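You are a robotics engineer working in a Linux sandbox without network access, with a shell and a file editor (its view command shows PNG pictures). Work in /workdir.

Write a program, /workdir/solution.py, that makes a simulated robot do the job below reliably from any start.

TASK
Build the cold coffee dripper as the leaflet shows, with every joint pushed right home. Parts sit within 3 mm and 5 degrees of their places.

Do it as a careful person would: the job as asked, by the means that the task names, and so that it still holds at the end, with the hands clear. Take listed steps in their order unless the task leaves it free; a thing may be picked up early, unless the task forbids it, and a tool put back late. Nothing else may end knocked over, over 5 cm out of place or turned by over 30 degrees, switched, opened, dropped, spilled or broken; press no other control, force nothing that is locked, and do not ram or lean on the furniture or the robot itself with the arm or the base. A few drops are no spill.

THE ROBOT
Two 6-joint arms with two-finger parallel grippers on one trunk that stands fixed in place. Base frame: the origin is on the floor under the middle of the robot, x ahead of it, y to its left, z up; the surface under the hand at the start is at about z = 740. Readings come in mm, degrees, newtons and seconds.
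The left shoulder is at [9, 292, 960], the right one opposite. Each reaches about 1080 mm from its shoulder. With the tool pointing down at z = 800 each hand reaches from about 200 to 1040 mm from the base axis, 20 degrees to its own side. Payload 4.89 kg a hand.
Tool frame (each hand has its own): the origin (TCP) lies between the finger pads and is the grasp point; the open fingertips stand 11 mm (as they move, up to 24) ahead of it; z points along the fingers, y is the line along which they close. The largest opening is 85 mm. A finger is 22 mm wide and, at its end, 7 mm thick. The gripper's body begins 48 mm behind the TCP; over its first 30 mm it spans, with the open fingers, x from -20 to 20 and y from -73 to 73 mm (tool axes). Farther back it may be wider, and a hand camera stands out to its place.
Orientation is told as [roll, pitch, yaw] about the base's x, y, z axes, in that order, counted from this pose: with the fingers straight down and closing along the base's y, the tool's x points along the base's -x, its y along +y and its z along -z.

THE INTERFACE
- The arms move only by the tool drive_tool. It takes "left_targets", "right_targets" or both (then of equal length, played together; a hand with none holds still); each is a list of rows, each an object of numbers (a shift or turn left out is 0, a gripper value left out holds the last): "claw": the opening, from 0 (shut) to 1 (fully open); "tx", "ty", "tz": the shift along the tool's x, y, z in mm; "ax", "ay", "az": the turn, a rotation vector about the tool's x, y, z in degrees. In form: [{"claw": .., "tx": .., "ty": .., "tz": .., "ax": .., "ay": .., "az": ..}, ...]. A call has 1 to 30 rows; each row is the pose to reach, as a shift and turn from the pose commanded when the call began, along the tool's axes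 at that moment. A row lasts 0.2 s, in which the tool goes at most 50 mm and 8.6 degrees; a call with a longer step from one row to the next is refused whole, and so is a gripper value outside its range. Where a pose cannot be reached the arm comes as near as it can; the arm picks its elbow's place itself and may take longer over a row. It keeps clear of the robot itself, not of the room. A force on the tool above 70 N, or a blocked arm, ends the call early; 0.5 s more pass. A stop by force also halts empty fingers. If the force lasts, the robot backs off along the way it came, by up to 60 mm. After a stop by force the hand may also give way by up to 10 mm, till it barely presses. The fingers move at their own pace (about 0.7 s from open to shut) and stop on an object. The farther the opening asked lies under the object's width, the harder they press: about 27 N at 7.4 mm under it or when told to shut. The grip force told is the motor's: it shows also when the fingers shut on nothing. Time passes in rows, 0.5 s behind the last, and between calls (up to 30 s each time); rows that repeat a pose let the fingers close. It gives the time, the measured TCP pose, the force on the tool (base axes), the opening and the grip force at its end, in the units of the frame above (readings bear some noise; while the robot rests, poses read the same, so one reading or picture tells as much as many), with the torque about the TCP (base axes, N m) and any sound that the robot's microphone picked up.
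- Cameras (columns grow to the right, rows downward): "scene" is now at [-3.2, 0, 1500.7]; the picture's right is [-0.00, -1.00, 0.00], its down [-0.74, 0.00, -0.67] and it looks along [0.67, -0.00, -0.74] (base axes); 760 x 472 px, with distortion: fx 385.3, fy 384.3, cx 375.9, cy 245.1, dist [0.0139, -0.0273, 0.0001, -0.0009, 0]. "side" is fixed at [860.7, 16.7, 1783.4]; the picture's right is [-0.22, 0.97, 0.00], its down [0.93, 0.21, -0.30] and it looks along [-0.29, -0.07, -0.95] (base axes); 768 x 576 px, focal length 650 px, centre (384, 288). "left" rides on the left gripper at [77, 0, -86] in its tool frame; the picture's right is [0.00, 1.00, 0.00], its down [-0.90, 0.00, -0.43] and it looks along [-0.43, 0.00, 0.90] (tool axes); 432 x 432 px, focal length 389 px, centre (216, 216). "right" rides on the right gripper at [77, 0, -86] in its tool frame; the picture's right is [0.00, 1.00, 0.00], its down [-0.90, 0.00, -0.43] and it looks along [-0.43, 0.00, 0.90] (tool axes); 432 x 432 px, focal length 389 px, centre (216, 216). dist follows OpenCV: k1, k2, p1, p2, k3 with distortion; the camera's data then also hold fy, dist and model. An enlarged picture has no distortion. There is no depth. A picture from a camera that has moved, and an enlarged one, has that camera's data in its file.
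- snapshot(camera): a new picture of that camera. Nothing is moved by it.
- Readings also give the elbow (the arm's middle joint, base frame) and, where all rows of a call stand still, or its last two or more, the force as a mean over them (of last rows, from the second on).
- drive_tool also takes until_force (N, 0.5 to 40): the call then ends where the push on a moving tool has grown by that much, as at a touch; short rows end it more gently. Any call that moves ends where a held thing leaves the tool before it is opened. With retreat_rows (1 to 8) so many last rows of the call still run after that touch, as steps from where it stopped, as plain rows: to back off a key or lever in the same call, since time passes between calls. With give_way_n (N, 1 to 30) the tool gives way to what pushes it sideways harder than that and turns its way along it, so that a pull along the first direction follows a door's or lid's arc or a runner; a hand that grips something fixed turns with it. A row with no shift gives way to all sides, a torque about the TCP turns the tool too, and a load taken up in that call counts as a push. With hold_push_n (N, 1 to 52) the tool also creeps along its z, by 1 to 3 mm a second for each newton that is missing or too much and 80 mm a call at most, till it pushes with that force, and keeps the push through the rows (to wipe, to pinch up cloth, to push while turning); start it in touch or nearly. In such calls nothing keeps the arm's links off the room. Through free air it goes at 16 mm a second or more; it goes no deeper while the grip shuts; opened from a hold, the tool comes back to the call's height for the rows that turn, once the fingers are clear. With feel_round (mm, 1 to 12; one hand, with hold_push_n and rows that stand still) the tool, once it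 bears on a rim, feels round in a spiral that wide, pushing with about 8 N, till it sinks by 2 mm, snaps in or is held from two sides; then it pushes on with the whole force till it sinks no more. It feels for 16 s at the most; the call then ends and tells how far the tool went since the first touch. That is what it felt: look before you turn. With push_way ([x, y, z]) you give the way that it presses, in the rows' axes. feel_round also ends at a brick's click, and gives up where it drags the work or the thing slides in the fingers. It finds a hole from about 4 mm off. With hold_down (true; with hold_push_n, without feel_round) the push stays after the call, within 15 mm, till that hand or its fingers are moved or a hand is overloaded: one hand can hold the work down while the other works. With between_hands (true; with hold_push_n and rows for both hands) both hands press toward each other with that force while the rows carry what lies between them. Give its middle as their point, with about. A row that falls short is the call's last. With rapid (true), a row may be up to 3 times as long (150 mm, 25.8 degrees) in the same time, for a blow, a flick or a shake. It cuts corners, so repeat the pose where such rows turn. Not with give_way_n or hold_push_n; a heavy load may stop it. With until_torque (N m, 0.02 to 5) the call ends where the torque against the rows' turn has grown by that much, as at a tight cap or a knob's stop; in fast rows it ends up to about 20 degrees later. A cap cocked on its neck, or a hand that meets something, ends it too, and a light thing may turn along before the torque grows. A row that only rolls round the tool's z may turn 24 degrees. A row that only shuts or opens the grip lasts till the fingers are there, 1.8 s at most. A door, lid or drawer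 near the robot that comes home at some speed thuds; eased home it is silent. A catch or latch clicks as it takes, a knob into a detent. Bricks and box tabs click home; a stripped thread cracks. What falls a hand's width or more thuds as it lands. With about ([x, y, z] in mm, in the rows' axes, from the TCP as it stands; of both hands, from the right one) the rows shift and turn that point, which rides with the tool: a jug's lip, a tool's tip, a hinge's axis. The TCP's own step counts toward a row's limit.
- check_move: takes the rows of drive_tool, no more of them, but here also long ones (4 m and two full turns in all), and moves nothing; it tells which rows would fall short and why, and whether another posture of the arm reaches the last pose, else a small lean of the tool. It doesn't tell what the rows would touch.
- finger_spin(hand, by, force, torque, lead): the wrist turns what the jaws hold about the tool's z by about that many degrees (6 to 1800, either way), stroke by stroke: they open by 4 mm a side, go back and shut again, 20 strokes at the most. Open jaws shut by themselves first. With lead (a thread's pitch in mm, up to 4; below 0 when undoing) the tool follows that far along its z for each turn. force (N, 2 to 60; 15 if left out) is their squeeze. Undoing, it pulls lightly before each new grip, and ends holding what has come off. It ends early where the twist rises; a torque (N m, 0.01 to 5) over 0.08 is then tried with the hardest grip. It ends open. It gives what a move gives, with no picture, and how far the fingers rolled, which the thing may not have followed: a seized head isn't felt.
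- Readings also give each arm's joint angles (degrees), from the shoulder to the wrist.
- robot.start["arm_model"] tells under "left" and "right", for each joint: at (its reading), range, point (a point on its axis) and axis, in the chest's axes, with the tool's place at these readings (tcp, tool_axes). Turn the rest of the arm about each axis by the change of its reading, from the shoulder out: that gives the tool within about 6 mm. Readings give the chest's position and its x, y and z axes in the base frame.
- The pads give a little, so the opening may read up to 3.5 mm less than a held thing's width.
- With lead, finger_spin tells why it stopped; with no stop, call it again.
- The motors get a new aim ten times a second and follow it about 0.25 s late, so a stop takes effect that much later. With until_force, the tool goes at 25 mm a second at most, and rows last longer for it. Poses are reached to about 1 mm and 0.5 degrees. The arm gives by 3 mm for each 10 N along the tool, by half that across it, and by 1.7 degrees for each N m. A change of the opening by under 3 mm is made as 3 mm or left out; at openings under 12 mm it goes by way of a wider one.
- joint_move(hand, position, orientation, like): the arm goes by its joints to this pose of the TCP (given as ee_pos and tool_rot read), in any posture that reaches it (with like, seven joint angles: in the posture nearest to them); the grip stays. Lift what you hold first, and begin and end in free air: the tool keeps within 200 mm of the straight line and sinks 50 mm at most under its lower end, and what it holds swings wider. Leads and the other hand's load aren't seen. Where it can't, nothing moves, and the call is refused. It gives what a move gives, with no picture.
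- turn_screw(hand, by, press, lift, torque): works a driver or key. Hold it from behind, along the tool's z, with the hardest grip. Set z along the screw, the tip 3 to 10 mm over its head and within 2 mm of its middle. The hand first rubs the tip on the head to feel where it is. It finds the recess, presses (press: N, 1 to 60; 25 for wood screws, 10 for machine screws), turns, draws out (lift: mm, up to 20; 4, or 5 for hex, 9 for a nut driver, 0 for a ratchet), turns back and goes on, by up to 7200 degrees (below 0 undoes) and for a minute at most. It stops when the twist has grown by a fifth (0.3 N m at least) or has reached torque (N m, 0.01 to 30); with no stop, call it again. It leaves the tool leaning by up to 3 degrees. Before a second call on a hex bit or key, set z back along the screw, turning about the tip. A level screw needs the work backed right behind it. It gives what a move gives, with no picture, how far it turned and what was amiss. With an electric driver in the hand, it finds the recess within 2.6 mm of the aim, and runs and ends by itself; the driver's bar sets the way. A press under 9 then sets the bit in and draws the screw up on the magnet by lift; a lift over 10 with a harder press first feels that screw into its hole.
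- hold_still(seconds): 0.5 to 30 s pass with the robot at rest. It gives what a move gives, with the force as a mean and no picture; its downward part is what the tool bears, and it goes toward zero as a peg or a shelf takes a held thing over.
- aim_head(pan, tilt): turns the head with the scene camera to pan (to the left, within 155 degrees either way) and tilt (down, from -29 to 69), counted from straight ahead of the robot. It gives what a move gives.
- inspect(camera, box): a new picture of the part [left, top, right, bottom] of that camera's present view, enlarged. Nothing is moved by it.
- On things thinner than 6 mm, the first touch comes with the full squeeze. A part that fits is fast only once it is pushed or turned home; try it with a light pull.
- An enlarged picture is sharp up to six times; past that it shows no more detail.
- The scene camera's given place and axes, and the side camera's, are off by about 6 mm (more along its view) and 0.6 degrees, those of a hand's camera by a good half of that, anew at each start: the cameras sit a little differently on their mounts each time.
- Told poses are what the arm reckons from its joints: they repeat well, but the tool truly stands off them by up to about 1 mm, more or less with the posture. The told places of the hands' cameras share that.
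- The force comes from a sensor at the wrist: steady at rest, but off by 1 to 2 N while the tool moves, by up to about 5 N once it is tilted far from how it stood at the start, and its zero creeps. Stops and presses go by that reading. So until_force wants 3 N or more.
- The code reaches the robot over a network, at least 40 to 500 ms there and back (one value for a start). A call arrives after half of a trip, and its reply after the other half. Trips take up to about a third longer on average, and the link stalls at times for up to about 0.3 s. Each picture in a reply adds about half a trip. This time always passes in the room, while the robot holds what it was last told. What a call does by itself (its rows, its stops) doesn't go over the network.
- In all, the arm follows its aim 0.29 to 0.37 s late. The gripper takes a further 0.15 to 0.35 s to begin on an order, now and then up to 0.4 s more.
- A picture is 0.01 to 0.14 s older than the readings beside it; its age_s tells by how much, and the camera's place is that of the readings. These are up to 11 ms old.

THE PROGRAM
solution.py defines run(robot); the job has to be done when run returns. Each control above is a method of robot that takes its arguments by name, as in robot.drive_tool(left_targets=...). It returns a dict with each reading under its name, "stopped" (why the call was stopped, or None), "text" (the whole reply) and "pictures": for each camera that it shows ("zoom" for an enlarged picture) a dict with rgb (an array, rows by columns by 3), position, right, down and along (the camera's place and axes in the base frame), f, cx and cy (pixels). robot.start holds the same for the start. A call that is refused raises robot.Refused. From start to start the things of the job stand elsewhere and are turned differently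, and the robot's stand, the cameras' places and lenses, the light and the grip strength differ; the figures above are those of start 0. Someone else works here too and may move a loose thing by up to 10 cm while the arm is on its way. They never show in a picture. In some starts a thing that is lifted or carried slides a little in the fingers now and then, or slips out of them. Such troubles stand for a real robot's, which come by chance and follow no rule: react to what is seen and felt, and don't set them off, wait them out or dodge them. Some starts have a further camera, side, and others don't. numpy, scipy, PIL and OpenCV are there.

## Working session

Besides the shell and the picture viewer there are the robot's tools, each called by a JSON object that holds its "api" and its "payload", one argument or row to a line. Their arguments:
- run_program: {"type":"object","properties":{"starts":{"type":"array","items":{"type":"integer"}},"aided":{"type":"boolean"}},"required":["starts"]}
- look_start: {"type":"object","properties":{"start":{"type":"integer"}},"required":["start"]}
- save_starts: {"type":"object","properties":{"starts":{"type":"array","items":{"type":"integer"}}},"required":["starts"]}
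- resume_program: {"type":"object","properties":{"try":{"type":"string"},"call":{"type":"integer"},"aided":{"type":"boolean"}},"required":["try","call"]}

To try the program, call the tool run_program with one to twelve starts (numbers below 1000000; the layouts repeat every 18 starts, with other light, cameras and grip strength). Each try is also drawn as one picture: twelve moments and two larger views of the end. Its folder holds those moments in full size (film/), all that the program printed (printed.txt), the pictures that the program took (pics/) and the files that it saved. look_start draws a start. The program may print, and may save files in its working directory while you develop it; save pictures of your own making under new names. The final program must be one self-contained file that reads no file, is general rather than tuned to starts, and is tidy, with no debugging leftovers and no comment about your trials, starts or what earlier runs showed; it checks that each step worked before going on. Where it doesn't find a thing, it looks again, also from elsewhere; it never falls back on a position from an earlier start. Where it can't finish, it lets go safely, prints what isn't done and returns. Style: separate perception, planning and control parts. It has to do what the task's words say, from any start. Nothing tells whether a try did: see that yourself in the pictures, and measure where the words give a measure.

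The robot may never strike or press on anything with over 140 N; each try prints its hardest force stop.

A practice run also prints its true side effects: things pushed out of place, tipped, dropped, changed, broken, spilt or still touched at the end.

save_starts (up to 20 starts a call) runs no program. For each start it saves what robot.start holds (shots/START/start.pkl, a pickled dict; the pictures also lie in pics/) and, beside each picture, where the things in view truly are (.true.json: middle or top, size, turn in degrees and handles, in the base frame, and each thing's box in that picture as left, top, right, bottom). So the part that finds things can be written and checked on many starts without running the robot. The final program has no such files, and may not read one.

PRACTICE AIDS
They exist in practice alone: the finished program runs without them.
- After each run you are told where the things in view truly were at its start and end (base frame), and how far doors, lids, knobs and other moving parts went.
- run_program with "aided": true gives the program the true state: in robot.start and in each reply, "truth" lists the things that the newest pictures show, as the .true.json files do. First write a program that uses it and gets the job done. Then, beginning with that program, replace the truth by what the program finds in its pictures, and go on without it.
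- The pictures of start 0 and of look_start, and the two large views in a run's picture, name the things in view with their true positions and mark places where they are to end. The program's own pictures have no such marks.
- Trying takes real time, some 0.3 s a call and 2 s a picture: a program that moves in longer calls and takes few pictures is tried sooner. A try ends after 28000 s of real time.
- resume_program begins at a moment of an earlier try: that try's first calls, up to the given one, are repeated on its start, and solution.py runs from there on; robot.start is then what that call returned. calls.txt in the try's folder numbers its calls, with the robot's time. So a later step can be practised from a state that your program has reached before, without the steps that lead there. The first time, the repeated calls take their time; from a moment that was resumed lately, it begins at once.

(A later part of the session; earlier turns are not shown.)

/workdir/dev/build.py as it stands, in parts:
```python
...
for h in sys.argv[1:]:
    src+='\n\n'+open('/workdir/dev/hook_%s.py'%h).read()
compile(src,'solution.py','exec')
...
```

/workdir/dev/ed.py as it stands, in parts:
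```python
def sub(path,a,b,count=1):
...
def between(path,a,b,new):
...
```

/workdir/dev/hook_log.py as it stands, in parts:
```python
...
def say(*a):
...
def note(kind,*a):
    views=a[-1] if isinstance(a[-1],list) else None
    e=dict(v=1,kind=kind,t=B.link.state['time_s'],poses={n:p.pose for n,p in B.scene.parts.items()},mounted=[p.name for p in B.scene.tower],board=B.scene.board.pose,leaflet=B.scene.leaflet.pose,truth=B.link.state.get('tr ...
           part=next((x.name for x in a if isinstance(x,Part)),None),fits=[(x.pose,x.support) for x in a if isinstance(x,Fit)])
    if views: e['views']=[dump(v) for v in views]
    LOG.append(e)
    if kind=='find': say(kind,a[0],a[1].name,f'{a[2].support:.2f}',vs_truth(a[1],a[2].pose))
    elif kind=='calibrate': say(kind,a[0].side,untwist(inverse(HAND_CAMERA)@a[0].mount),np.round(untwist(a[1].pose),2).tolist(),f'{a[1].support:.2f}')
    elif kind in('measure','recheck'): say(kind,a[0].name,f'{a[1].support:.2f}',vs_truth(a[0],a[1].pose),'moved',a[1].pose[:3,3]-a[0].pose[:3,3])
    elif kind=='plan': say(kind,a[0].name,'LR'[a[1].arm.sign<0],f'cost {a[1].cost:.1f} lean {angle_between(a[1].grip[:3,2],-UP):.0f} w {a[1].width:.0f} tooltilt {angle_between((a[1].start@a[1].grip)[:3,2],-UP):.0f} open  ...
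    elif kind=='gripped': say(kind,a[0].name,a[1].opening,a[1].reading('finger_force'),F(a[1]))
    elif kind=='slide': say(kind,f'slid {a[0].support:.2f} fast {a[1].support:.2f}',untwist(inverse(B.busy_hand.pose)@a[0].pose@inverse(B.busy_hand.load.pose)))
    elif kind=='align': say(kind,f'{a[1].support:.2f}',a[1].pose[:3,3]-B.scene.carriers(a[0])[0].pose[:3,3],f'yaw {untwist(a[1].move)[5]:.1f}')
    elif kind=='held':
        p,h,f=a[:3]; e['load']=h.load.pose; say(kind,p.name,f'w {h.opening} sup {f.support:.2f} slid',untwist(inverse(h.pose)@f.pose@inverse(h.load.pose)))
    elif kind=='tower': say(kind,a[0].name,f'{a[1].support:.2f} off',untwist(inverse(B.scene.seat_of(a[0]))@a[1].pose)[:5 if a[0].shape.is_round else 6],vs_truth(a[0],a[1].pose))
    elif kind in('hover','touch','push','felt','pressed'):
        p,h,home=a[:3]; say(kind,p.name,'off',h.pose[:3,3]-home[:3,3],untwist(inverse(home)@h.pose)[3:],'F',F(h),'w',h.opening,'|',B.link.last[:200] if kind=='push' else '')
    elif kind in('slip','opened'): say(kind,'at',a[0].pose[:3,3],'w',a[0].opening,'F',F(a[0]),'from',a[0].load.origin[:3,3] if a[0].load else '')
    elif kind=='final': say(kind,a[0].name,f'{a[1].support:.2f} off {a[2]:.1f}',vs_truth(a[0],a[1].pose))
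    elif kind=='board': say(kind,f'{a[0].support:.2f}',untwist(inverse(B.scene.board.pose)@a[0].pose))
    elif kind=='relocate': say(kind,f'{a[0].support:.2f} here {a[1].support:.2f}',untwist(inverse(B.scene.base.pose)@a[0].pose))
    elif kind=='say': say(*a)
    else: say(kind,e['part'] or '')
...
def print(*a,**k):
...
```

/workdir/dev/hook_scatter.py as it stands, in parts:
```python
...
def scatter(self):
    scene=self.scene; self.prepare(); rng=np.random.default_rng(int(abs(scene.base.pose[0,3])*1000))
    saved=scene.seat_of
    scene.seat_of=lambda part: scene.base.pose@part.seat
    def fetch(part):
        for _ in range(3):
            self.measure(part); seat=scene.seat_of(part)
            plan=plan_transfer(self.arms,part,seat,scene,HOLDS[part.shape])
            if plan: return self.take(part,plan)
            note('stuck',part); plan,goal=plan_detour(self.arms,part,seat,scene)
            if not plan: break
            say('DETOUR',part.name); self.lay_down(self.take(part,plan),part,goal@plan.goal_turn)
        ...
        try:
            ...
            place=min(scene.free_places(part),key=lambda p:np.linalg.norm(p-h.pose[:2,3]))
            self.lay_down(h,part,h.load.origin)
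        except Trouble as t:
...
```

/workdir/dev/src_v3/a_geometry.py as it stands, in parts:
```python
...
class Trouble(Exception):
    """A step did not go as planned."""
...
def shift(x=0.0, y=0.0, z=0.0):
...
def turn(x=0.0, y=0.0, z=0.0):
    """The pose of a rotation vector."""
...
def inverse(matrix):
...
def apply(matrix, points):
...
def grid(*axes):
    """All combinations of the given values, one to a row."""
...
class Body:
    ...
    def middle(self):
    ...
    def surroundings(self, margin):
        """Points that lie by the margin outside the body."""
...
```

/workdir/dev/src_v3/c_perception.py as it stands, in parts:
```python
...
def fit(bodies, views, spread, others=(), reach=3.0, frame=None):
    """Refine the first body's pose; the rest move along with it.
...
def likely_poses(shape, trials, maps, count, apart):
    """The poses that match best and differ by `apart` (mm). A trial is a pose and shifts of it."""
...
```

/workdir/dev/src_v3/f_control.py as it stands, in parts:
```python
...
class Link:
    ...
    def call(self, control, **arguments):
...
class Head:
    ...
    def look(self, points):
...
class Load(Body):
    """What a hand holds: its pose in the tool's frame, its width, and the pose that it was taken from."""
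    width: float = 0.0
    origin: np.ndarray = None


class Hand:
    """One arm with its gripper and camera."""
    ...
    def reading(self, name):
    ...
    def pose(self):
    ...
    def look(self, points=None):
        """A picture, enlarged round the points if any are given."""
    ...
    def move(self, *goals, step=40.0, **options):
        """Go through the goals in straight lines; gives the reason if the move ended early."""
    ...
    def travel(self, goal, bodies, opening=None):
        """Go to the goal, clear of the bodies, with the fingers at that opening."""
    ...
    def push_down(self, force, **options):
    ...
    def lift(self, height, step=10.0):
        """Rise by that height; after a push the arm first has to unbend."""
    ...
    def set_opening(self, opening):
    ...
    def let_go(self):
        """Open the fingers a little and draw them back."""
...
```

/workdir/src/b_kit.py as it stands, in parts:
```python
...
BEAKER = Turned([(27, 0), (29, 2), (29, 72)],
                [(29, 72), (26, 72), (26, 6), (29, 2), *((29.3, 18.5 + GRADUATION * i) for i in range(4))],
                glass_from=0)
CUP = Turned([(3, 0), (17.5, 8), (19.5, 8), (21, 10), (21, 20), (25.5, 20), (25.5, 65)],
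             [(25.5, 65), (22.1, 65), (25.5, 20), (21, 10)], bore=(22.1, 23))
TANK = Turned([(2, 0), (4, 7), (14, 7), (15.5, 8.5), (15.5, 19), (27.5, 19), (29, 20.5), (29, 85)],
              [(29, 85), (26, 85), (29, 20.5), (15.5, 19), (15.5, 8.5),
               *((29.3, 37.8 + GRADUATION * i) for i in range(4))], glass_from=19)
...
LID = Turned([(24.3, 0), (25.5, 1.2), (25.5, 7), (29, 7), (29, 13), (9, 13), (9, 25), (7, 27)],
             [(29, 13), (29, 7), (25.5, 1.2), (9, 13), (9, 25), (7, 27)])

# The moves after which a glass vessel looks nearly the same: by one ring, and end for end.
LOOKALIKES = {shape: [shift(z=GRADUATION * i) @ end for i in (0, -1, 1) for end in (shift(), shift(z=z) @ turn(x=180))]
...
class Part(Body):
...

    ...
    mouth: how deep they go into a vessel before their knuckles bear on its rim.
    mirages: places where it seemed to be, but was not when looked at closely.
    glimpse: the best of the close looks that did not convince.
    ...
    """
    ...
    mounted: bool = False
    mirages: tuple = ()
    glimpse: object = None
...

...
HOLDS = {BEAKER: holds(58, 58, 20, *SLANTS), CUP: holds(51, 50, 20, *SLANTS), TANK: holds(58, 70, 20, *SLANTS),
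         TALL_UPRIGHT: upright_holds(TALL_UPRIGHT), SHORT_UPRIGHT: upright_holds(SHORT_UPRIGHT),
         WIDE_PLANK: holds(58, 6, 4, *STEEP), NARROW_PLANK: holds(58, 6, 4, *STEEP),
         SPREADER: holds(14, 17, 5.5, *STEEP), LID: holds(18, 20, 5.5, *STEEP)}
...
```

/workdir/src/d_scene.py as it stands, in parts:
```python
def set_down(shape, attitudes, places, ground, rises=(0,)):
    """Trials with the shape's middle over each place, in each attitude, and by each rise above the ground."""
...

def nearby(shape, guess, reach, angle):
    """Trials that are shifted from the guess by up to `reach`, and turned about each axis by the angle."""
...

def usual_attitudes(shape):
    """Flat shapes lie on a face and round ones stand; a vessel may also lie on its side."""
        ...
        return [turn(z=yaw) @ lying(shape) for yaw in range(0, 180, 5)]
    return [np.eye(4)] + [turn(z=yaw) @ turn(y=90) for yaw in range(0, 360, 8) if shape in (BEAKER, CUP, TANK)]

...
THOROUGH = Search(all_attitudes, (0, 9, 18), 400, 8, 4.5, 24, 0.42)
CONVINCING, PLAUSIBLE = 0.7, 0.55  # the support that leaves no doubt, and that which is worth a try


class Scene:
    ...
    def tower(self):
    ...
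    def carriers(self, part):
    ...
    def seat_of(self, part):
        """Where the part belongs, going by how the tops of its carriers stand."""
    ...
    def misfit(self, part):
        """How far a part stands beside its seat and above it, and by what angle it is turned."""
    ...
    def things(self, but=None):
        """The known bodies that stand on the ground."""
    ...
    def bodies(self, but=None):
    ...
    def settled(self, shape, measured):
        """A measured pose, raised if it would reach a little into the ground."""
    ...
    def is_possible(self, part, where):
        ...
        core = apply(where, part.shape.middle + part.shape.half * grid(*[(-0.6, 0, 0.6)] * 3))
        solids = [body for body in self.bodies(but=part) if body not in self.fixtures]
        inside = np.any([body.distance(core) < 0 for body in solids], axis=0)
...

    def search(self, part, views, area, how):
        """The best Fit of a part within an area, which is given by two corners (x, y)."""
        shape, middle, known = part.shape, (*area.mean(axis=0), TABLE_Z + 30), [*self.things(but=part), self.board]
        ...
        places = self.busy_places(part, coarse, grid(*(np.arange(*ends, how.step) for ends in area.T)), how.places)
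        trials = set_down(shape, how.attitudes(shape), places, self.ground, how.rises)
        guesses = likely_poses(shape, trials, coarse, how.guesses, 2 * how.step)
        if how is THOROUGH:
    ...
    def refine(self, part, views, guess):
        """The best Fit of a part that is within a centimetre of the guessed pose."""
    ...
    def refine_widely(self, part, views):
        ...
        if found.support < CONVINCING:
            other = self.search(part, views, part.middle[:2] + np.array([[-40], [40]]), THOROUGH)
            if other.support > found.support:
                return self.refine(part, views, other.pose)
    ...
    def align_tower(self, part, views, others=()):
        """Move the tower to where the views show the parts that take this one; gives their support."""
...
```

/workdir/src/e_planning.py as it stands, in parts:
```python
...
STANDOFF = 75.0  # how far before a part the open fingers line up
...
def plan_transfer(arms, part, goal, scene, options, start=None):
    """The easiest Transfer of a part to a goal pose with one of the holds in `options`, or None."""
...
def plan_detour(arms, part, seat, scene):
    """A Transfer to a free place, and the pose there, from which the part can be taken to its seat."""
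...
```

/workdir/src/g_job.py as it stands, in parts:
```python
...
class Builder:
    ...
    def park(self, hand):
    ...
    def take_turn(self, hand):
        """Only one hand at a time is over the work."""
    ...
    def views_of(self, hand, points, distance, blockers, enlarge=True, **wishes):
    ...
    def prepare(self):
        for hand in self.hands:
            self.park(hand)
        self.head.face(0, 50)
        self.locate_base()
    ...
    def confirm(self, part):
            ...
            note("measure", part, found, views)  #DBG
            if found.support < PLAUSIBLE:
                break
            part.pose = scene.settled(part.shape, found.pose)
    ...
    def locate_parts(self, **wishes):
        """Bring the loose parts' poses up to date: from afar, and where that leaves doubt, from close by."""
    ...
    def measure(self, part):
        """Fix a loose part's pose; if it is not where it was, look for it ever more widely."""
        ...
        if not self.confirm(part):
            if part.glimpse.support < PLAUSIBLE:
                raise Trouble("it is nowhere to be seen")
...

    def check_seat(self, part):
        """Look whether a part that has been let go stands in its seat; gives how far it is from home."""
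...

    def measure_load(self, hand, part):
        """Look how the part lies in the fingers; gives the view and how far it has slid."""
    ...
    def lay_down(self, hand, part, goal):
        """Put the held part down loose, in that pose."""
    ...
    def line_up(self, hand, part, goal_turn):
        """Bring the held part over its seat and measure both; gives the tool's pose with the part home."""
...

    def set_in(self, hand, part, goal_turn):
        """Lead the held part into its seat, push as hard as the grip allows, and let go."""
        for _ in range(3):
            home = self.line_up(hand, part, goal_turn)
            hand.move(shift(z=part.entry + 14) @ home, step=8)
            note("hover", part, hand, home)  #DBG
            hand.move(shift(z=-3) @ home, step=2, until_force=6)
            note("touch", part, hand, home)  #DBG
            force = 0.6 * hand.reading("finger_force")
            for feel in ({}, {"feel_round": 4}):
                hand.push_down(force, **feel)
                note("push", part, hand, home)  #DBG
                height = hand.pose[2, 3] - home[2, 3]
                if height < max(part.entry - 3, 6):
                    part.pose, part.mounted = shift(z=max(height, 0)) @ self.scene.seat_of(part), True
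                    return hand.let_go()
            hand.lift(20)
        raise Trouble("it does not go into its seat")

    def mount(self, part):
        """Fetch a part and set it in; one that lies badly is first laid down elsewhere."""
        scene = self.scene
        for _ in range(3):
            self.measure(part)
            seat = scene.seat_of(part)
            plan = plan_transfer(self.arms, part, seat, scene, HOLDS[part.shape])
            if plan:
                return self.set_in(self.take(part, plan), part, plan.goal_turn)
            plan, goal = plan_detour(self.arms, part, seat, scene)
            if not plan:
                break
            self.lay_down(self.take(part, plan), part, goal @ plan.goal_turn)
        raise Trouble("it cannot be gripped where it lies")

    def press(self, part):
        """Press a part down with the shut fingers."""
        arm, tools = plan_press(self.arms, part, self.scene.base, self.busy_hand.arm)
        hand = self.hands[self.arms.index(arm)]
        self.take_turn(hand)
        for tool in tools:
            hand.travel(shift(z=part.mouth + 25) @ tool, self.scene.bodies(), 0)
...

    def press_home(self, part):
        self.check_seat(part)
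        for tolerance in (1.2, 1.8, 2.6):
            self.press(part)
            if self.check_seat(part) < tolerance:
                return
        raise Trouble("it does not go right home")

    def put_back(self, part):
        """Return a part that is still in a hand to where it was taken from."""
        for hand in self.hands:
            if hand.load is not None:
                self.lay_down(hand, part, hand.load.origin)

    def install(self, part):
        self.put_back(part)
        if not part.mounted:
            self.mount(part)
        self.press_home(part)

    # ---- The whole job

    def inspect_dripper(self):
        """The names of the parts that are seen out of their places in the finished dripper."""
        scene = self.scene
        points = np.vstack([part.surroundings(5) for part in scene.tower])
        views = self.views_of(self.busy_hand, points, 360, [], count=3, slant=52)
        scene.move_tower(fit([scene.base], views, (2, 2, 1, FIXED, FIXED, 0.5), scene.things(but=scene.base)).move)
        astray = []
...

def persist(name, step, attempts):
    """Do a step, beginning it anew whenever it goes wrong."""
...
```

```bash
cd /workdir && cat > /tmp/e.py <<'E'
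import sys; sys.path.insert(0,'/workdir/dev')
from ed import *
# kit
sub('src/b_kit.py','''# The moves after which a glass''','''VESSELS = (BEAKER, CUP, TANK)

# The moves after which a glass''')
sub('src/b_kit.py','''(7, 27)])

VESSELS''','''(7, 27)])
VESSELS''')
sub('src/b_kit.py','''    mirages: places''','''    origin: the pose from which it was last taken.
    mirages: places''')
sub('src/b_kit.py','''    mirages: tuple = ()''','''    origin: np.ndarray = None
    mirages: tuple = ()''')
# scene
sub('src/d_scene.py','if shape in (BEAKER, CUP, TANK)]','if shape in VESSELS]')
between('src/d_scene.py','def nearby','def usual_attitudes','''def nearby(shape, guess, reach, angle, count=3):
    """Trials that are shifted from the guess by up to `reach`, and turned about each axis by up to the angle."""
    steps, angles = np.linspace(-reach, reach, 9), np.linspace(-angle, angle, count)
    return [(guess @ shift(*shape.middle) @ turn(*turns) @ shift(*-shape.middle), grid(steps, steps, steps[2:-2]))
            for turns in grid(angles, angles, (0,) if shape.is_round else angles)]


''')
sub('src/d_scene.py','''CONVINCING, PLAUSIBLE = 0.7, 0.55  # the support that leaves no doubt, and that which is worth a try
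''','''CONVINCING = 0.7  # the support that leaves no doubt


def is_plausible(shape, found):
    """Whether a Fit from close by is worth acting on; the edges of vessels show less clearly."""
    return found.support > (0.55 if shape in VESSELS else 0.66)
''')
sub('src/d_scene.py','if body not in self.fixtures]','if body not in self.fixtures + self.carriers(part)]')
sub('src/d_scene.py','''    def search(self, part, views, area, how):
        """The best Fit of a part within an area, which is given by two corners (x, y)."""''','''    def search(self, part, views, area, how, aloft=()):
        """The best Fit of a part on the ground between two corners (x, y), or in the trials `aloft`."""''')
sub('src/d_scene.py','''        trials = set_down(shape, how.attitudes(shape), places, self.ground, how.rises)
        guesses = likely_poses(shape, trials, coarse''','''        trials = [*set_down(shape, how.attitudes(shape), places, self.ground, how.rises), *aloft]
        guesses = likely_poses(shape, trials, coarse''')
sub('src/d_scene.py','''            other = self.search(part, views, part.middle[:2] + np.array([[-40], [40]]), THOROUGH)
''','''            area = part.middle[:2] + np.array([[-40], [40]])
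            other = self.search(part, views, area, THOROUGH, nearby(part.shape, part.pose, 32, 36, count=7))
''')
# control
sub('src/f_control.py','''    """What a hand holds: its pose in the tool's frame, its width, and the pose that it was taken from."""
    width: float = 0.0
    origin: np.ndarray = None
''','''    """What a hand holds, with its pose in the tool's frame and its width."""
    width: float = 0.0
''')
# job
sub('src/g_job.py','''            if found.support < PLAUSIBLE:
                break''','''            if not is_plausible(part.shape, found):
                break''')
sub('src/g_job.py','if part.glimpse.support < PLAUSIBLE:','if not is_plausible(part.shape, part.glimpse):')
between('src/g_job.py','    def check_seat','    def measure_load','''    def seek_dropped(self, part):
        """Look for a part under the hand that lost it, and for what it may have knocked."""
        likely = (part.origin, self.scene.seat_of(part))
        part.pose = min(likely, key=lambda place: np.linalg.norm((place - self.busy_hand.pose)[:2, 3]))
        part.mirages = ()
        self.locate_parts()

    def height_in_seat(self, part):
        """Look how far above home a part stands; infinite if it does not stand in its seat."""
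        scene = self.scene
        points = np.vstack([body.surroundings(5) for body in (part, *scene.carriers(part))])
        for slant in (45, 25):
            views = self.views_of(self.busy_hand, points, 230, [], slant=slant)
            scene.align_tower(part, views)
            found = scene.refine(part, views, part.pose)
            note("tower", part, found, views)  #DBG
            if found.support > 0.5:
                part.pose = found.pose
                beside, above, angle = scene.misfit(part)
                if beside < 3 and angle < 6:
                    return above
        return np.inf

    def has_entered(self, part):
        """Whether a loose part has fallen so far into its seat that pulling it out would lift the tower."""
        seat, measured = self.scene.seat_of(part), part.pose
        offset = part.middle - apply(seat, part.shape.middle)
        if np.linalg.norm(offset) < part.entry + 5:
            part.pose = shift(*offset) @ seat
            if self.height_in_seat(part) < part.entry - 2:
                return True
        part.pose = measured
        return False

    # ---- Handling a part

    def sees(self, hand, part):
        """Whether the part lies before the fingers as thought; corrects its pose a little if so."""
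        view = hand.look(part.surroundings(10))
        found = fit([part], [view], (1, 1, 0.2, 0.3, 0.3, 0.5), self.scene.things(but=part))
        note("recheck", part, found, [view])  #DBG
        if found.support > 0.4:
            part.pose = self.scene.settled(part.shape, found.pose)
        return found.support > 0.4

    def close_on(self, hand, part, plan):
        """From before a part, bring the fingers round it and shut them; gives what went wrong, if anything."""
        if not self.sees(hand, part):
            return "it is not where it was seen"
        tool = part.pose @ plan.grip
        if hand.move(tool @ shift(z=-50), step=10) or hand.move(tool, step=5, until_force=5):
            return "the fingers did not get to it"
        if not self.sees(hand, part):
            return "it is not between the fingers"
        hand.set_opening(0)
        note("gripped", part, hand)  #DBG
        return "the fingers missed it" if abs(hand.opening - plan.width + 0.5) > 3.5 else None

    def take(self, part, plan):
        """Grip a part as planned and lift it; gives the hand."""
        hand, tool = self.hands[self.arms.index(plan.arm)], plan.start @ plan.grip
        note("plan", part, plan)  #DBG
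        part.pose = plan.start
        self.take_turn(hand)
        hand.travel(tool @ shift(z=-STANDOFF), self.scene.bodies(), plan.opening)
        failure = self.close_on(hand, part, plan)
        if failure:
            part.failed_grips += (tool,)
            hand.set_opening(plan.opening)
            hand.move(tool @ shift(z=-STANDOFF), step=15)
            raise Trouble(failure)
        centred = inverse(hand.pose) @ part.pose
        centred = shift(y=-(centred @ plan.grip)[1, 3]) @ centred
        hand.load, part.origin, part.pose = Load(part.shape, centred, hand.opening), part.pose, None
        hand.lift(35, step=8)
        return hand

''')
between('src/g_job.py','    def set_in(self','    def press(self','''    def set_in(self, hand, part, goal_turn):
        """Lead the held part into its seat, push as hard as the grip allows, and let go."""
        scene, entered = self.scene, max(part.entry - 3, 6)

        def height():
            return (hand.pose @ hand.load.pose - scene.seat_of(part))[2, 3]

        for _ in range(3):
            home = self.line_up(hand, part, goal_turn)
            hand.move(shift(z=part.entry + 14) @ home, step=8)
            note("hover", part, hand, home)  #DBG
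            hand.move(shift(z=-3) @ home, step=2, until_force=6)
            note("touch", part, hand, home)  #DBG
            force = 0.6 * hand.reading("finger_force")
            for feel in ({}, {"feel_round": 4}):
                hand.push_down(force, **feel)
                note("push", part, hand, home)  #DBG
                if height() > entered:
                    self.measure_load(hand, part)
                if height() < entered:
                    part.pose = shift(z=max(height(), 0)) @ scene.seat_of(part)
                    return hand.let_go()
            hand.lift(20)
        raise Trouble("it does not go into its seat")

    def mount(self, part):
        """Fetch a part and set it in; one that lies badly is first laid down elsewhere."""
        scene = self.scene
        for _ in range(3):
            self.measure(part)
            if self.has_entered(part):
                return
            seat = scene.seat_of(part)
            plan = plan_transfer(self.arms, part, seat, scene, HOLDS[part.shape])
            if plan:
                return self.set_in(self.take(part, plan), part, plan.goal_turn)
            plan, goal = plan_detour(self.arms, part, seat, scene)
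            if not plan:
                break
            self.lay_down(self.take(part, plan), part, goal @ plan.goal_turn)
        raise Trouble("it cannot be gripped where it lies")

''')
between('src/g_job.py','    def press_home','    # ---- The whole job','''    def press_home(self, part):
        """Press a part until it is seen to be home; one that is not counts as loose again."""
        height = self.height_in_seat(part)
        for tolerance in (1.2, 1.8, 2.6):
            if np.isfinite(height):
                self.press(part)
                height = self.height_in_seat(part)
                if height < tolerance:
                    return
        part.mounted = False
        raise Trouble("it does not go right home" if np.isfinite(height) else "it does not stand in its seat")

    def put_back(self, part):
        """Return a part that is still in the hand to where it was taken from."""
        if self.busy_hand.load is not None:
            self.lay_down(self.busy_hand, part, part.origin)

    def install(self, part):
        """Get a part home, from whatever state the last attempt has left."""
        self.put_back(part)
        if part.pose is None and part.origin is not None:
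            self.seek_dropped(part)
        if not part.mounted:
            self.mount(part)
            part.mounted = True
        self.press_home(part)

''')
between('src/g_job.py','''        for hand in self.hands:
            try:
                if hand.load''','def persist','''        for hand in sorted(self.hands, key=lambda hand: hand is not self.busy_hand):
            try:
                if hand.load is not None:
                    self.put_back(undone[0])
                self.park(hand)
            except Trouble as trouble:
                print(f"The {hand.side} hand could not be cleared: {trouble}.")


''')
sub('dev/hook_log.py',",'from',a[0].load.origin[:3,3] if a[0].load else '')",")")
sub('dev/hook_scatter.py',"h.load.origin","part.origin")
E
python3 /tmp/e.py
cat > dev/hook_drop.py <<'E'
# stress test of the recovery: the test itself drops parts, mostly over the tower
_take=Builder.take; DROPPED=set(); RNG=None; DUE=None
def take(self,part,plan):
    global RNG,DUE
    if RNG is None: RNG=np.random.default_rng(int(abs(self.scene.base.pose[0,3])*1000))
    h=_take(self,part,plan); DUE=None
    if part.name not in DROPPED and RNG.random()<0.7:
        DUE=(part,RNG.choice(['near','hover','low'],p=[.2,.4,.4]),RNG.uniform(0,1))
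    DROPPED.add(part.name)
    return h
Builder.take=take
_drive=Hand.drive
def drive(self,poses,**k):
    global DUE
    if DUE and self.load is not None and 'hold_push_n' not in k:
        part,how,u=DUE; seat=B.scene.seat_of(part)
        for i,p in enumerate(poses):
            d=(p@self.load.pose-seat)[:3,3]; side=np.hypot(*d[:2])
            if {'near':side<10+50*u,'hover':side<3 and d[2]<part.entry+39-24*u,'low':side<3 and d[2]<part.entry+15-13*u}[how]:
                DUE=None; _drive(self,poses[:i+1],**k); say('DROP',part.name,how,d)
                self.set_opening(self.opening+6); self.link.call('hold_still',seconds=0.5); self.set_opening(0)
                return _drive(self,[self.aim]) or 'left the tool'
    return _drive(self,poses,**k)
Hand.drive=drive
E
python3 dev/build.py log drop; awk 'length>120{print FILENAME": "FNR": "length}' src/*.py
grep -h " push " runs/01[238]_*/log.txt | python3 -c "
import sys,re,collections
D=collections.defaultdict(list)
for l in sys.stdin:
    n=l.split('push ')[1].split(' off')[0]; D[n].append(float(re.findall(r'-?\d+\.\d*',l.split('off')[1])[2]))
for n,v in D.items(): print(n,sorted(v))"
```

```text
beaker [-1.6, -1.5, -0.8, -0.5, -0.5, -0.5, -0.3, -0.2, -0.1, -0.1, 0.1, 0.1, 0.2, 0.3, 2.4, 2.7, 2.9, 3.0, 3.1]
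right tall upright [-0.1, 0.0, 0.2, 0.4, 0.4, 0.5, 0.5, 0.5, 0.6, 0.6, 0.9, 1.1, 1.3, 1.7, 2.5, 3.0]
left tall upright [-0.1, 0.0, 0.1, 0.3, 0.3, 0.4, 0.5, 0.5, 0.7, 0.8, 1.1, 2.1, 2.2, 6.6, 10.1]
wide plank [-11.6, -11.6, -10.9, -8.4, -2.0, -1.1, -1.1, -1.1, -1.1, -1.0, -0.8, -0.7, -0.5, -0.5, -0.3, -0.1, 0.0]
filter cup [-1.5, -1.5, -1.4, -1.3, -1.1, -1.0, -0.9, -0.9, 0.3, 1.2, 3.3, 5.1, 5.7]
spreader [-2.2, -1.4, -1.3, -0.8, -0.7, 0.6, 1.0, 1.6, 1.8, 2.1, 2.4, 2.7, 4.5]
left short upright [-0.2, -0.1, -0.0, 0.2, 0.2, 0.5, 0.5, 0.5, 0.6, 0.7, 0.7, 1.1, 4.1]
right short upright [-0.1, 0.0, 0.1, 0.2, 0.2, 0.4, 0.5, 0.6, 0.6, 0.8, 0.9, 1.9, 2.1]
narrow plank [-1.8, -1.7, -1.6, -1.6, -1.3, -1.2, -0.9, -0.8, -0.7, -0.6, -0.5, -0.3, -0.2]
tank [-0.5, -0.3, -0.3, 0.0, 0.3, 0.4, 0.5, 2.9, 4.7, 4.7, 5.2, 5.8, 6.2]
lid [-1.2, -1.2, -0.8, -0.7, -0.6, -0.6, -0.3, -0.0, 0.6, 0.8, 0.9, 1.0, 4.2]
```

{"api": "run_program", "payload": {
  "starts": [19,20,21,23],
  "aided": true
}}

```text
start 19: the program ran to its end; ended at 1270 s after 668 calls; force stops 0; side effects: none; picture: runs/019_start19/film.png
truly, at the start (base frame, mm): dripper base middle [543.0, 97.0, 761.0], turned -89.0 degrees; coffee beaker middle [441.0, 155.0, 786.0], turned 18.0 degrees; tall upright middle [511.0, 346.0, 807.0], turned -89.0 degrees; tall upright middle [510.0, 416.0, 807.0], turned -89.0 degrees; wide plank middle [637.0, 283.0, 756.0], turned 146.0 degrees; short upright middle [516.0, -154.0, 801.0], turned -89.0 degrees; short upright middle [516.0, -224.0, 801.0], turned -89.0 degrees; narrow plank middle [640.0, -55.0, 756.0], turned 179.0 degrees; filter cup middle [693.0, 439.0, 775.0], turned 154.0 degrees; drip spreader middle [636.0, -224.0, 762.0],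 turned -108.0 degrees; drip tank middle [707.0, -147.0, 792.0], turned -96.0 degrees; drip tank lid middle [408.0, -113.0, 762.0], turned -82.0 degrees; coffee dripper parts board middle [573.0, 97.0, 756.0], turned -89.0 degrees; coffee dripper leaflet middle [892.0, 166.0, 873.0], turned -94.0 degrees
truly, at the end (base frame, mm): dripper base middle [545.0, 96.0, 761.0], turned -90.0 degrees; coffee beaker middle [545.0, 96.0, 802.0], turned 17.0 degrees; tall upright middle [545.0, 34.0, 816.0], turned -90.0 degrees; tall upright middle [544.0, 158.0, 816.0], turned -89.0 degrees; wide plank middle [545.0, 97.0, 866.0], turned 90.0 degrees; short upright middle [545.0, 139.0, 910.0], turned -90.0 degrees; short upright middle [545.0, 55.0, 910.0], turned -90.0 degrees; narrow plank middle [545.0, 97.0, 954.0], turned -90.0 degrees; filter cup middle [545.0, 97.0, 883.0], turned 34.0 degrees; drip spreader middle [545.0, 97.0, 921.0], turned -78.0 degrees; drip tank middle [545.0, 97.0, 983.0], turned -71.0 degrees; drip tank lid middle [545.0, 97.0, 1032.0], turned -124.0 degrees
Trouble with the filter cup: it slipped out of the fingers.
Trouble with the narrow plank: it slipped out of the fingers.
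Trouble with the tank: it cannot be made out in the fingers.
Trouble with the lid: it slipped out of the fingers.
The dripper is built.

start 20: the program ran to its end; ended at 3617 s after 1325 calls; force stops 0; side effects: cd tank broken; picture: runs/019_start20/film.png
truly, at the start (base frame, mm): dripper base middle [543.0, -59.0, 761.0], turned -89.0 degrees; coffee beaker middle [394.0, 142.0, 783.0], turned 124.0 degrees; tall upright middle [507.0, 190.0, 807.0], turned -89.0 degrees; tall upright middle [506.0, 260.0, 807.0], turned -89.0 degrees; wide plank middle [717.0, 70.0, 756.0], turned 99.0 degrees; short upright middle [519.0, -310.0, 801.0], turned -89.0 degrees; short upright middle [520.0, -380.0, 801.0], turned -89.0 degrees; narrow plank middle [692.0, -125.0, 756.0], turned -75.0 degrees; filter cup middle [526.0, 327.0, 782.0], turned -115.0 degrees; drip spreader middle [725.0, -305.0, 762.0], turned 88.0 degrees; drip tank middle [604.0, -268.0, 792.0], turned 145.0 degrees; drip tank lid middle [405.0, -224.0, 760.0], turned -16.0 degrees; coffee dripper parts board middle [573.0, -59.0, 756.0], turned -89.0 degrees; coffee dripper leaflet middle [903.0, -6.0, 873.0], turned -81.0 degrees
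truly, at the end (base frame, mm): dripper base middle [544.0, -60.0, 761.0], turned -89.0 degrees; coffee beaker middle [544.0, -60.0, 802.0], turned 126.0 degrees; tall upright middle [545.0, -121.0, 816.0], turned -89.0 degrees; tall upright middle [543.0, 3.0, 816.0], turned -89.0 degrees; wide plank middle [544.0, -59.0, 866.0], turned 91.0 degrees; short upright middle [544.0, -17.0, 910.0], turned -89.0 degrees; short upright middle [546.0, -101.0, 910.0], turned -89.0 degrees; narrow plank middle [545.0, -59.0, 954.0], turned -89.0 degrees; filter cup middle [544.0, -59.0, 883.0], turned -156.0 degrees; drip spreader middle [545.0, -59.0, 921.0], turned 110.0 degrees; drip tank middle [57.0, -7672.0, -60004.0], turned 16.0 degrees; drip tank lid middle [404.0, -225.0, 760.0], turned -16.0 degrees
Trouble with the right tall upright: it slipped out of the fingers.
Trouble with the right tall upright: the left hand did not arrive (stopped in row 3 (left hand): the held thing left the tool; the commanded pose is now the measured one).
Trouble with the left tall upright: it slipped out of the fingers.
Trouble with the tank: it slipped out of the fingers.
Trouble with the tank: it is nowhere to be seen.
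Trouble with the tank: it is nowhere to be seen.
Trouble with the tank: it is nowhere to be seen.
Trouble with the tank: it is nowhere to be seen.
Trouble with the tank: it is nowhere to be seen.
Trouble with the tank: it is nowhere to be seen.
Trouble with the tank: it is nowhere to be seen.
Trouble with the tank: it is nowhere to be seen.
Trouble with the tank: it is nowhere to be seen.
Stopped: gave up on the tank. Not done: tank, lid.

start 21: the program ran to its end; ended at 3705 s after 1462 calls; force stops 0; side effects: none; picture: runs/019_start21/film.png
truly, at the start (base frame, mm): dripper base middle [649.0, -3.0, 761.0], turned -94.0 degrees; coffee beaker middle [626.0, 193.0, 786.0], turned -16.0 degrees; tall upright middle [635.0, 248.0, 807.0], turned -94.0 degrees; tall upright middle [639.0, 318.0, 807.0], turned -94.0 degrees; wide plank middle [783.0, 143.0, 756.0], turned -74.0 degrees; short upright middle [604.0, -251.0, 801.0], turned -94.0 degrees; short upright middle [600.0, -321.0, 801.0], turned -94.0 degrees; narrow plank middle [786.0, -72.0, 756.0], turned 146.0 degrees; filter cup middle [546.0, 279.0, 782.0], turned 29.0 degrees; drip spreader middle [815.0, -235.0, 762.0], turned 127.0 degrees; drip tank middle [811.0, -320.0, 792.0], turned 2.0 degrees; drip tank lid middle [503.0, -124.0, 761.0], turned -144.0 degrees; coffee dripper parts board middle [679.0, -5.0, 756.0], turned -94.0 degrees
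truly, at the end (base frame, mm): dripper base middle [650.0, -3.0, 761.0], turned -93.0 degrees; coffee beaker middle [650.0, -4.0, 802.0], turned -35.0 degrees; tall upright middle [646.0, -65.0, 816.0], turned -93.0 degrees; tall upright middle [654.0, 59.0, 816.0], turned 87.0 degrees; wide plank middle [650.0, -3.0, 866.0], turned -93.0 degrees; short upright middle [653.0, 39.0, 910.0], turned -93.0 degrees; short upright middle [648.0, -45.0, 910.0], turned -94.0 degrees; narrow plank middle [651.0, -3.0, 954.0], turned 87.0 degrees; filter cup middle [651.0, -3.0, 883.0], turned 9.0 degrees; drip spreader middle [651.0, -3.0, 921.0], turned 151.0 degrees; drip tank middle [651.0, -3.0, 983.0], turned 24.0 degrees; drip tank lid middle [473.0, -1.0, 753.0], turned 26.0 degrees
Trouble with the beaker: it slipped out of the fingers.
Trouble with the left tall upright: it slipped out of the fingers.
Trouble with the narrow plank: it slipped out of the fingers.
Trouble with the lid: it slipped out of the fingers.
Trouble with the lid: it is nowhere to be seen.
Trouble with the lid: it is nowhere to be seen.
Trouble with the lid: it is nowhere to be seen.
Trouble with the lid: it is nowhere to be seen.
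Trouble with the lid: it is nowhere to be seen.
Trouble with the lid: it is nowhere to be seen.
Trouble with the lid: it is nowhere to be seen.
Trouble with the lid: it is nowhere to be seen.
Trouble with the lid: it is nowhere to be seen.
Stopped: gave up on the lid. Not done: lid.

start 23: the program ran to its end; ended at 2201 s after 1072 calls; force stops 0; side effects: none; picture: runs/019_start23/film.png
truly, at the start (base frame, mm): dripper base middle [696.0, 85.0, 761.0], turned -93.0 degrees; coffee beaker middle [572.0, 49.0, 786.0], turned 168.0 degrees; tall upright middle [680.0, 336.0, 807.0], turned -93.0 degrees; tall upright middle [684.0, 406.0, 807.0], turned -93.0 degrees; wide plank middle [860.0, 242.0, 756.0], turned 75.0 degrees; short upright middle [652.0, -163.0, 801.0], turned -93.0 degrees; short upright middle [648.0, -233.0, 801.0], turned -93.0 degrees; narrow plank middle [828.0, -12.0, 756.0], turned 140.0 degrees; filter cup middle [754.0, 393.0, 782.0], turned -102.0 degrees; drip spreader middle [732.0, -232.0, 762.0], turned 60.0 degrees; drip tank middle [840.0, -160.0, 792.0], turned 146.0 degrees; drip tank lid middle [863.0, 102.0, 763.0], turned 151.0 degrees; coffee dripper parts board middle [726.0, 83.0, 756.0], turned -93.0 degrees
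truly, at the end (base frame, mm): dripper base middle [703.0, 85.0, 761.0], turned -93.0 degrees; coffee beaker middle [703.0, 85.0, 802.0], turned 179.0 degrees; tall upright middle [699.0, 20.0, 816.0], turned -93.0 degrees; tall upright middle [706.0, 147.0, 816.0], turned -94.0 degrees; wide plank middle [703.0, 78.0, 872.0], turned 87.0 degrees; short upright middle [655.0, -163.0, 801.0], turned -93.0 degrees; short upright middle [651.0, -233.0, 801.0], turned -93.0 degrees; narrow plank middle [831.0, -12.0, 756.0], turned 140.0 degrees; filter cup middle [757.0, 393.0, 782.0], turned -102.0 degrees; drip spreader middle [736.0, -232.0, 762.0], turned 60.0 degrees; drip tank middle [844.0, -160.0, 792.0], turned 146.0 degrees; drip tank lid middle [867.0, 102.0, 763.0], turned 151.0 degrees
Trouble with the wide plank: it does not go right home.
Trouble with the wide plank: it does not go right home.
Trouble with the wide plank: it does not go right home.
Trouble with the wide plank: it does not go right home.
Trouble with the wide plank: it does not go right home.
Trouble with the wide plank: it does not go right home.
Trouble with the wide plank: it does not go right home.
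Trouble with the wide plank: it does not go right home.
Trouble with the wide plank: it does not go right home.
Trouble with the wide plank: it does not go right home.
Stopped: gave up on the wide plank. Not done: wide plank, filter cup, spreader, left short upright, right short upright, narrow plank, tank, lid.
```

```bash
cd /workdir && python3 dev/sum.py 019 160 | grep -v " find \| survey" | awk '{k=$3 $4 $5 $6; if(/==/) delete c; if(c[k]++<4) print}' | head -120
```

```text
== 019_start19 1270.2 c668 END cpu 121.267964
 169.0 c78 held beaker w 57.7 sup 0.80 slid [-0.6 -0.3  2.   0.1 -0.1  0. ]
 241.0 c115 DROP right tall upright hover [-0.1 -0.  37.5]
 248.6 c120 slip at [543.6  35.  892. ] w 40.0 F [ 0.2 -0.4  0.6]
 252.5 c122 push right tall upright off [ 0.5 -0.9 28.6] [-0.   0.   0.1] F [-5.   2.3 23. ] w 40.0 | 
 252.5 c123 held right tall upright w 40.0 sup 0.90 slid [-1.3 -0.  26.5  0.   0.1  0. ]
 316.3 c158 DROP left tall upright low [ 0.1  0.  23.5]
 324.1 c163 push left tall upright off [ 0.9 -0.2 15. ] [ 0.1 -0.4 -0.2] F [-2.2  1.5 21.6] w 55.9 | 
 324.1 c164 held left tall upright w 55.9 sup 0.80 slid [ 0.7  0.  15.2 -0.3 -0.4  0.2]
 385.6 c197 held wide plank w 58.0 sup 0.95 slid [-0.2 -0.2  1.6  0.  -0.3  0.1]
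 389.5 c199 DROP wide plank low [ 0.  -0.  14.1]
 461.8 c239 plan filter cup L cost 7.4 lean 30 w 51 tooltilt 60 open 78
 487.9 c252 DROP filter cup hover [ 1.3 -0.1 44. ]
 495.5 c257 slip at [540.8  95.1 951.4] w 0.0 F [ 0.2  1.  -0.8]
 495.5 c257 PRINT Trouble with the filter cup: it slipped out of the fingers.
 608.3 c320 DROP spreader low [ 0.  -0.1  9. ]
 817.0 c432 DROP narrow plank hover [-0.   0.1 37.6]
 825.0 c437 slip at [ 544.2   96.9 1007.3] w 0.0 F [0.  0.1 0.8]
 825.0 c437 PRINT Trouble with the narrow plank: it slipped out of the fingers.
 875.7 c468 align 0.47 [ 0.2 -0.4  1.2] yaw 0.1
 968.2 c513 DROP tank hover [ 0.3  0.1 33.6]
 975.6 c518 slip at [ 543.1   96.7 1045.2] w 5.7 F [-1.7  3.3  0.5]
 979.5 c520 push tank off [-0.7  2.4 26.6] [-0.4 -0.6  0.3] F [-3.1  6.2 20.6] w 4.7 | 
 979.5 c521 held tank w 4.7 sup 0.28 slid [20.   0.7 39.9 -0.5 12.6  0.1]
 996.9 c522 push tank off [-1.1  2.4 26.9] [-0.1 -0.3  1.3] F [-2.6  4.   7.5] w 4.7 | the right tool went since the first touch: [0.2, 0.3, 0.6]
 996.9 c523 held tank w 4.7 sup 0.28 slid [19.7  0.3 37.7 -0.3  8.9  0. ]
1001.3 c527 held tank w 4.7 sup 0.29 slid [18.1  0.1 32.7  0.  16.7  0. ]
1003.3 c529 held tank w 4.7 sup 0.26 slid [21.1  0.3 39.9 -0.1  5.9  0. ]
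1007.2 c533 PRINT Trouble with the tank: it cannot be made out in the fingers.
1057.2 c557 align 0.20 [0.6 2.2 0. ] yaw 0.0
1062.7 c559 relocate 0.69 here 0.75 [ 1.  -0.6 -0.4  0.  -0.  -0.3]
1069.0 c561 align 0.22 [0.4 2.2 0. ] yaw -0.0
1075.2 c564 push tank off [ 0.5  0.5 19.4] [-1.1 -0.4 -0. ] F [-0.7 -1.  20.6] w 57.2 | 
1075.2 c565 held tank w 57.2 sup 0.80 slid [-0.7 -0.2 -0.2 -0.5  2.   0. ]
1084.2 c566 push tank off [-1.   4.2 10.2] [ 1.1 -0.8 -0. ] F [ 0.1 -0.3  2.5] w 56.7 | the right tool went since the first touch: [-1.5, 3.5, -9.3] stopped in 
1084.2 c567 held tank w 56.7 sup 0.83 slid [-0.7 -0.  -1.3 -0.2  2.1  0. ]
1161.5 c608 DROP lid low [ 0.1 -0.  18.9]
1168.3 c613 slip at [ 547.9   94.3 1077.3] w 0.0 F [ 0.1 -0.5  0.3]
1168.3 c613 PRINT Trouble with the lid: it slipped out of the fingers.
1263.3 c666 final beaker 0.61 off 2.1 at [545.2  95.3 799.9] tilt 1.0 err [ 0.2 -0.7 -2.1] true tilt 0
== 019_start20 3617.1 c1325 END cpu 2279.1911
 185.5 c83 held beaker w 58.0 sup 0.64 slid [ 0.1 -0.  -0.   0.   0.3  0. ]
 188.6 c85 DROP beaker low [ 0.  -0.  18.1]
 196.5 c90 push beaker off [ 0.5  0.1 17. ] [-0.1 -0.4  0.3] F [-3.6  4.5 24.5] w 57.6 | 
 196.5 c91 held beaker w 57.6 sup 0.66 slid [-4.5 -0.  16.9  0.1  0.6  0. ]
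 209.0 c98 tower beaker 0.62 off [-0.4  0.1 -0.5  0.3  1.4] at [543.5 -59.7 801.2] tilt 1.4 err [ 0.5  0.3 -0.8] true tilt 0
 235.6 c110 tower beaker 0.61 off [-0.  -0.3 -0.6  0.   1. ] at [543.7 -60.  801.3] tilt 1.0 err [-0.3 -0.  -0.7] true tilt 0
 264.2 c123 DROP right tall upright hover [ 0.   0.  49.5]
 271.6 c128 slip at [ 545.4 -122.1  906. ] w 0.0 F [-0.2 -0.3  3.4]
 271.6 c128 PRINT Trouble with the right tall upright: it slipped out of the fingers.
 273.1 c129 PRINT Trouble with the right tall upright: the left hand did not arrive (stopped in row 3 (left hand): the held thing left the tool; the commanded p
 317.3 c150 recheck right tall upright 0.59 at [ 535.5 -123.   823.7] tilt 9.7 err [-0.5 -1.   1.7] true tilt 10 moved [ 0.6 -0.2 -0.2]
 323.9 c154 held right tall upright w 56.2 sup 0.83 slid [-1.6  0.1  3.7  0.2  0.4  0. ]
 403.9 c194 DROP left tall upright near [  0.   -0.  101.9]
 411.4 c199 slip at [541.3   2.4 956.6] w 0.0 F [-0.5  0.1 -0.4]
 411.4 c199 PRINT Trouble with the left tall upright: it slipped out of the fingers.
 464.9 c230 align 0.63 [ 0.7 -0.5  0.5] yaw 0.1
 505.7 c251 pressed left tall upright off [-0.5 -1.8 -0.6] [-0.2 -0.2 -0. ] F [-10.2   0.6  48.1] w 0.0 | 
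 572.3 c286 DROP wide plank low [ 0.  -0.  12.3]
 580.7 c291 push wide plank off [ 0.8 -0.8 12.8] [0.2 0.2 0. ] F [-1.   0.3 23.7] w 58.0 | 
 580.7 c292 held wide plank w 58.0 sup 0.95 slid [ 0.2  0.   1.7 -0.1 -0.6  0.1]
 598.1 c300 align 0.54 [ 0.4 -0.3 -0.1] yaw 0.7
 645.5 c324 align 0.52 [ 0.6 -0.6  0.6] yaw 0.2
 753.8 c377 DROP spreader low [-0.1 -0.1 11.8]
 761.1 c382 push spreader off [-0.1  0.8  6.5] [-0.3 -0.3 -0. ] F [-4.5  1.  22.4] w 13.7 | 
 761.1 c383 held spreader w 13.7 sup 0.67 slid [-6.  -0.1  8.7  0.  10.8  0. ]
 826.9 c417 DROP left short upright hover [ 0.1  0.1 33.5]
 834.1 c422 slip at [542.6 -17.6 980. ] w 28.1 F [-1.1  0.4  5. ]
 838.0 c424 push left short upright off [ 0.6  1.4 26.7] [ 0.1 -0.   0.3] F [-3.3 -1.1 23. ] w 28.1 | 
 838.0 c425 held left short upright w 28.1 sup 0.75 slid [-5.   0.  29.5 -0.1  3.   0.1]
 903.6 c460 DROP right short upright low [-0.1 -0.  14.1]
 911.3 c465 push right short upright off [0.4 0.5 9. ] [ 0.1  0.1 -0.1] F [-5.4 -0.9 24.8] w 43.9 | 
 911.3 c466 held right short upright w 43.9 sup 0.70 slid [-0.2  0.1  8.5 -0.4 -0.4  0.1]
1060.6 c544 DROP tank near [ 10.  -35.   68.9]
1064.4 c547 SOUND ['heard: thud']
1067.5 c549 SOUND ['heard: crash']
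1067.5 c549 slip at [ 553.9  -93.4 1079.6] w 0.0 F [-0.7  0.7 -0.3]
1067.5 c549 PRINT Trouble with the tank: it slipped out of the fingers.
1109.1 c574 measure tank 0.45 at [509.4 -87.2 825.8] tilt 149.8 err [  452.4  7584.8 60829.8] true tilt 101 moved [-25.1  -9.7 -78. ]
1152.7 c579 measure tank 0.34 at [816.7 111.9 789.9] tilt 148.7 err [  759.7  7783.9 60793.9] true tilt 101 moved [14.7 -0.2  5.4]
1196.2 c584 measure tank 0.37 at [ 374.6 -239.7  818.1] tilt 158.2 err [  317.6  7432.3 60822.1] true tilt 101 moved [  0.4 -20.9  43.3]
1386.8 c641 measure tank 0.30 at [532.8 -47.4 989.9] tilt 175.9 err [  475.8  7624.6 60993.9] true tilt 101 moved [-14.6  11.1  91.8]
1435.2 c665 measure tank 0.35 at [509.2 -91.  817.1] tilt 57.9 err [  452.2  7581.  60821.1] true tilt 101 moved [ -68.8  -45.2 -146. ]
1538.7 c690 measure tank 0.34 at [790.9  95.9 819.7] tilt 155.4 err [  733.9  7767.9 60823.7] true tilt 101 moved [-44.6 -31.1  36.6]
1669.5 c727 measure tank 0.37 at [486.3 -46.1 901.8] tilt 73.1 err [  429.3  7625.9 60905.8] true tilt 101 moved [-98.7  14.2 -51.1]
1717.1 c751 measure tank 0.28 at [532.7 -46.  991. ] tilt 174.9 err [  475.7  7626.  60995. ] true tilt 101 moved [-14.9  14.4  92.8]
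1820.6 c776 measure tank 0.33 at [816.2 110.  787.9] tilt 127.5 err [  759.2  7782.  60791.9] true tilt 101 moved [25.5  2.1 -7.2]
1951.5 c813 measure tank 0.32 at [521.  -47.1 911.6] tilt 145.3 err [  464.   7624.9 60915.6] true tilt 101 moved [-1.5  1.1  6. ]
2001.9 c837 measure tank 0.48 at [507.8 -83.  833.5] tilt 150.5 err [  450.8  7589.  60837.5] true tilt 101 moved [-27.9  -5.5 -70. ]
2192.9 c894 measure tank 0.32 at [510.6 -41.8 918.8] tilt 30.2 err [  453.6  7630.2 60922.8] true tilt 101 moved [-49.7   2.4 -58.5]
2241.4 c918 measure tank 0.35 at [523.9 -45.4 919. ] tilt 57.7 err [  466.9  7626.6 60923. ] true tilt 101 moved [-56.4  11.8 -44.2]
2285.1 c923 measure tank 0.34 at [819.4 111.1 786.9] tilt 135.4 err [  762.4  7783.1 60790.9] true tilt 101 moved [23.8 -3.1 -2.2]
2388.9 c948 measure tank 0.36 at [812.8 116.4 749.1] tilt 23.2 err [  755.8  7788.4 60753.1] true tilt 101 moved [   1.8   12.8 -111.4]
2519.8 c985 measure tank 0.35 at [504.2 -46.  909.3] tilt 61.4 err [  447.2  7626.  60913.3] true tilt 101 moved [-77.5  10.4 -51.5]
2567.8 c1009 measure tank 0.48 at [507.5 -84.3 830.9] tilt 151.5 err [  450.5  7587.7 60834.9] true tilt 101 moved [-30.7  -6.6 -72.3]
2671.6 c1034 measure tank 0.35 at [790.1  95.1 821.6] tilt 155.1 err [  733.1  7767.1 60825.6] true tilt 101 moved [-44.8 -32.6  38. ]
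2802.4 c1071 measure tank 0.34 at [504.2 -45.9 909.5] tilt 61.2 err [  447.2  7626.1 60913.5] true tilt 101 moved [-77.3  10.1 -51.5]
2850.1 c1095 measure tank 0.45 at [506.2 -80.9 837. ] tilt 151.1 err [  449.2  7591.1 60841. ] true tilt 101 moved [-30.9  -3.2 -66.3]
3084.4 c1157 measure tank 0.42 at [507.5 -84.4 831.7] tilt 148.8 err [  450.5  7587.6 60835.7] true tilt 101 moved [-25.2  -7.2 -72.4]
3323.0 c1238 measure tank 0.32 at [495.1 -41.3 896.5] tilt 144.4 err [  438.1  7630.7 60900.5] true tilt 101 moved [-36.2  -3.9  -9.5]
3370.5 c1262 measure tank 0.45 at [508.1 -82.  836.3] tilt 149.7 err [  451.1  7590.  60840.3] true tilt 101 moved [-26.3  -4.5 -67.6]
3605.0 c1324 measure tank 0.32 at [517.8 -52.5 917.3] tilt 138.8 err [  460.8  7619.5 60921.3] true tilt 101 moved [-1.7 -7.   8.8]
3605.0 c1324 PRINT Stopped: gave up on the tank. Not done: tank, lid.
== 019_start21 3705.1 c1462 END cpu 730.35904
 189.3 c76 align 0.62 [-0.9  0.3 -0.3] yaw 0.0
 191.1 c77 DROP beaker hover [ 0.7 -0.1 38.2]
 199.0 c82 slip at [650.1  -3.  863.3] w 0.0 F [ 1.  -0.1  0.2]
 199.0 c82 PRINT Trouble with the beaker: it slipped out of the fingers.
 334.1 c146 DROP right tall upright low [ 0.1 -0.2 17.9]
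 343.2 c151 push right tall upright off [ 0.2 -0.7 12. ] [0.4 0.1 0.1] F [-3.5  2.3 23.8] w 56.1 | 
 343.2 c152 held right tall upright w 56.1 sup 0.80 slid [-0.5  0.1 13.9 -0.5 -0.5  0.1]
 411.2 c184 DROP left tall upright near [  0.   -0.  101.4]
 419.4 c189 slip at [652.2  57.8 955.2] w 0.0 F [-0.1  0.5  0.5]
 419.4 c189 PRINT Trouble with the left tall upright: it slipped out of the fingers.
 483.1 c217 measure left tall upright 0.45 at [648.6  31.4 860.8] tilt 32.8 err [ 2.6 97.4 44.8] true tilt 0 moved [-13.3   1.3  54.5]
 509.6 c221 plan left tall upright L cost 9.8 lean 45 w 56 tooltilt 45 open 83
 535.1 c232 held left tall upright w 56.1 sup 0.92 slid [-1.8  0.1  2.  -0.1  1.2  0.1]
 640.9 c284 recheck wide plank 0.48 at [792.5 157.9 768.7] tilt 8.7 err [-0.5 -0.1  0.7] true tilt 8 moved [-0.3 -0.4 -0.3]
 649.1 c288 held wide plank w 57.9 sup 0.97 slid [-0.3 -0.   2.9 -0.2  0.5 -0.1]
 751.0 c338 held filter cup w 50.1 sup 0.90 slid [-0.1  0.2  1.9 -0.  -0.  -0. ]
```

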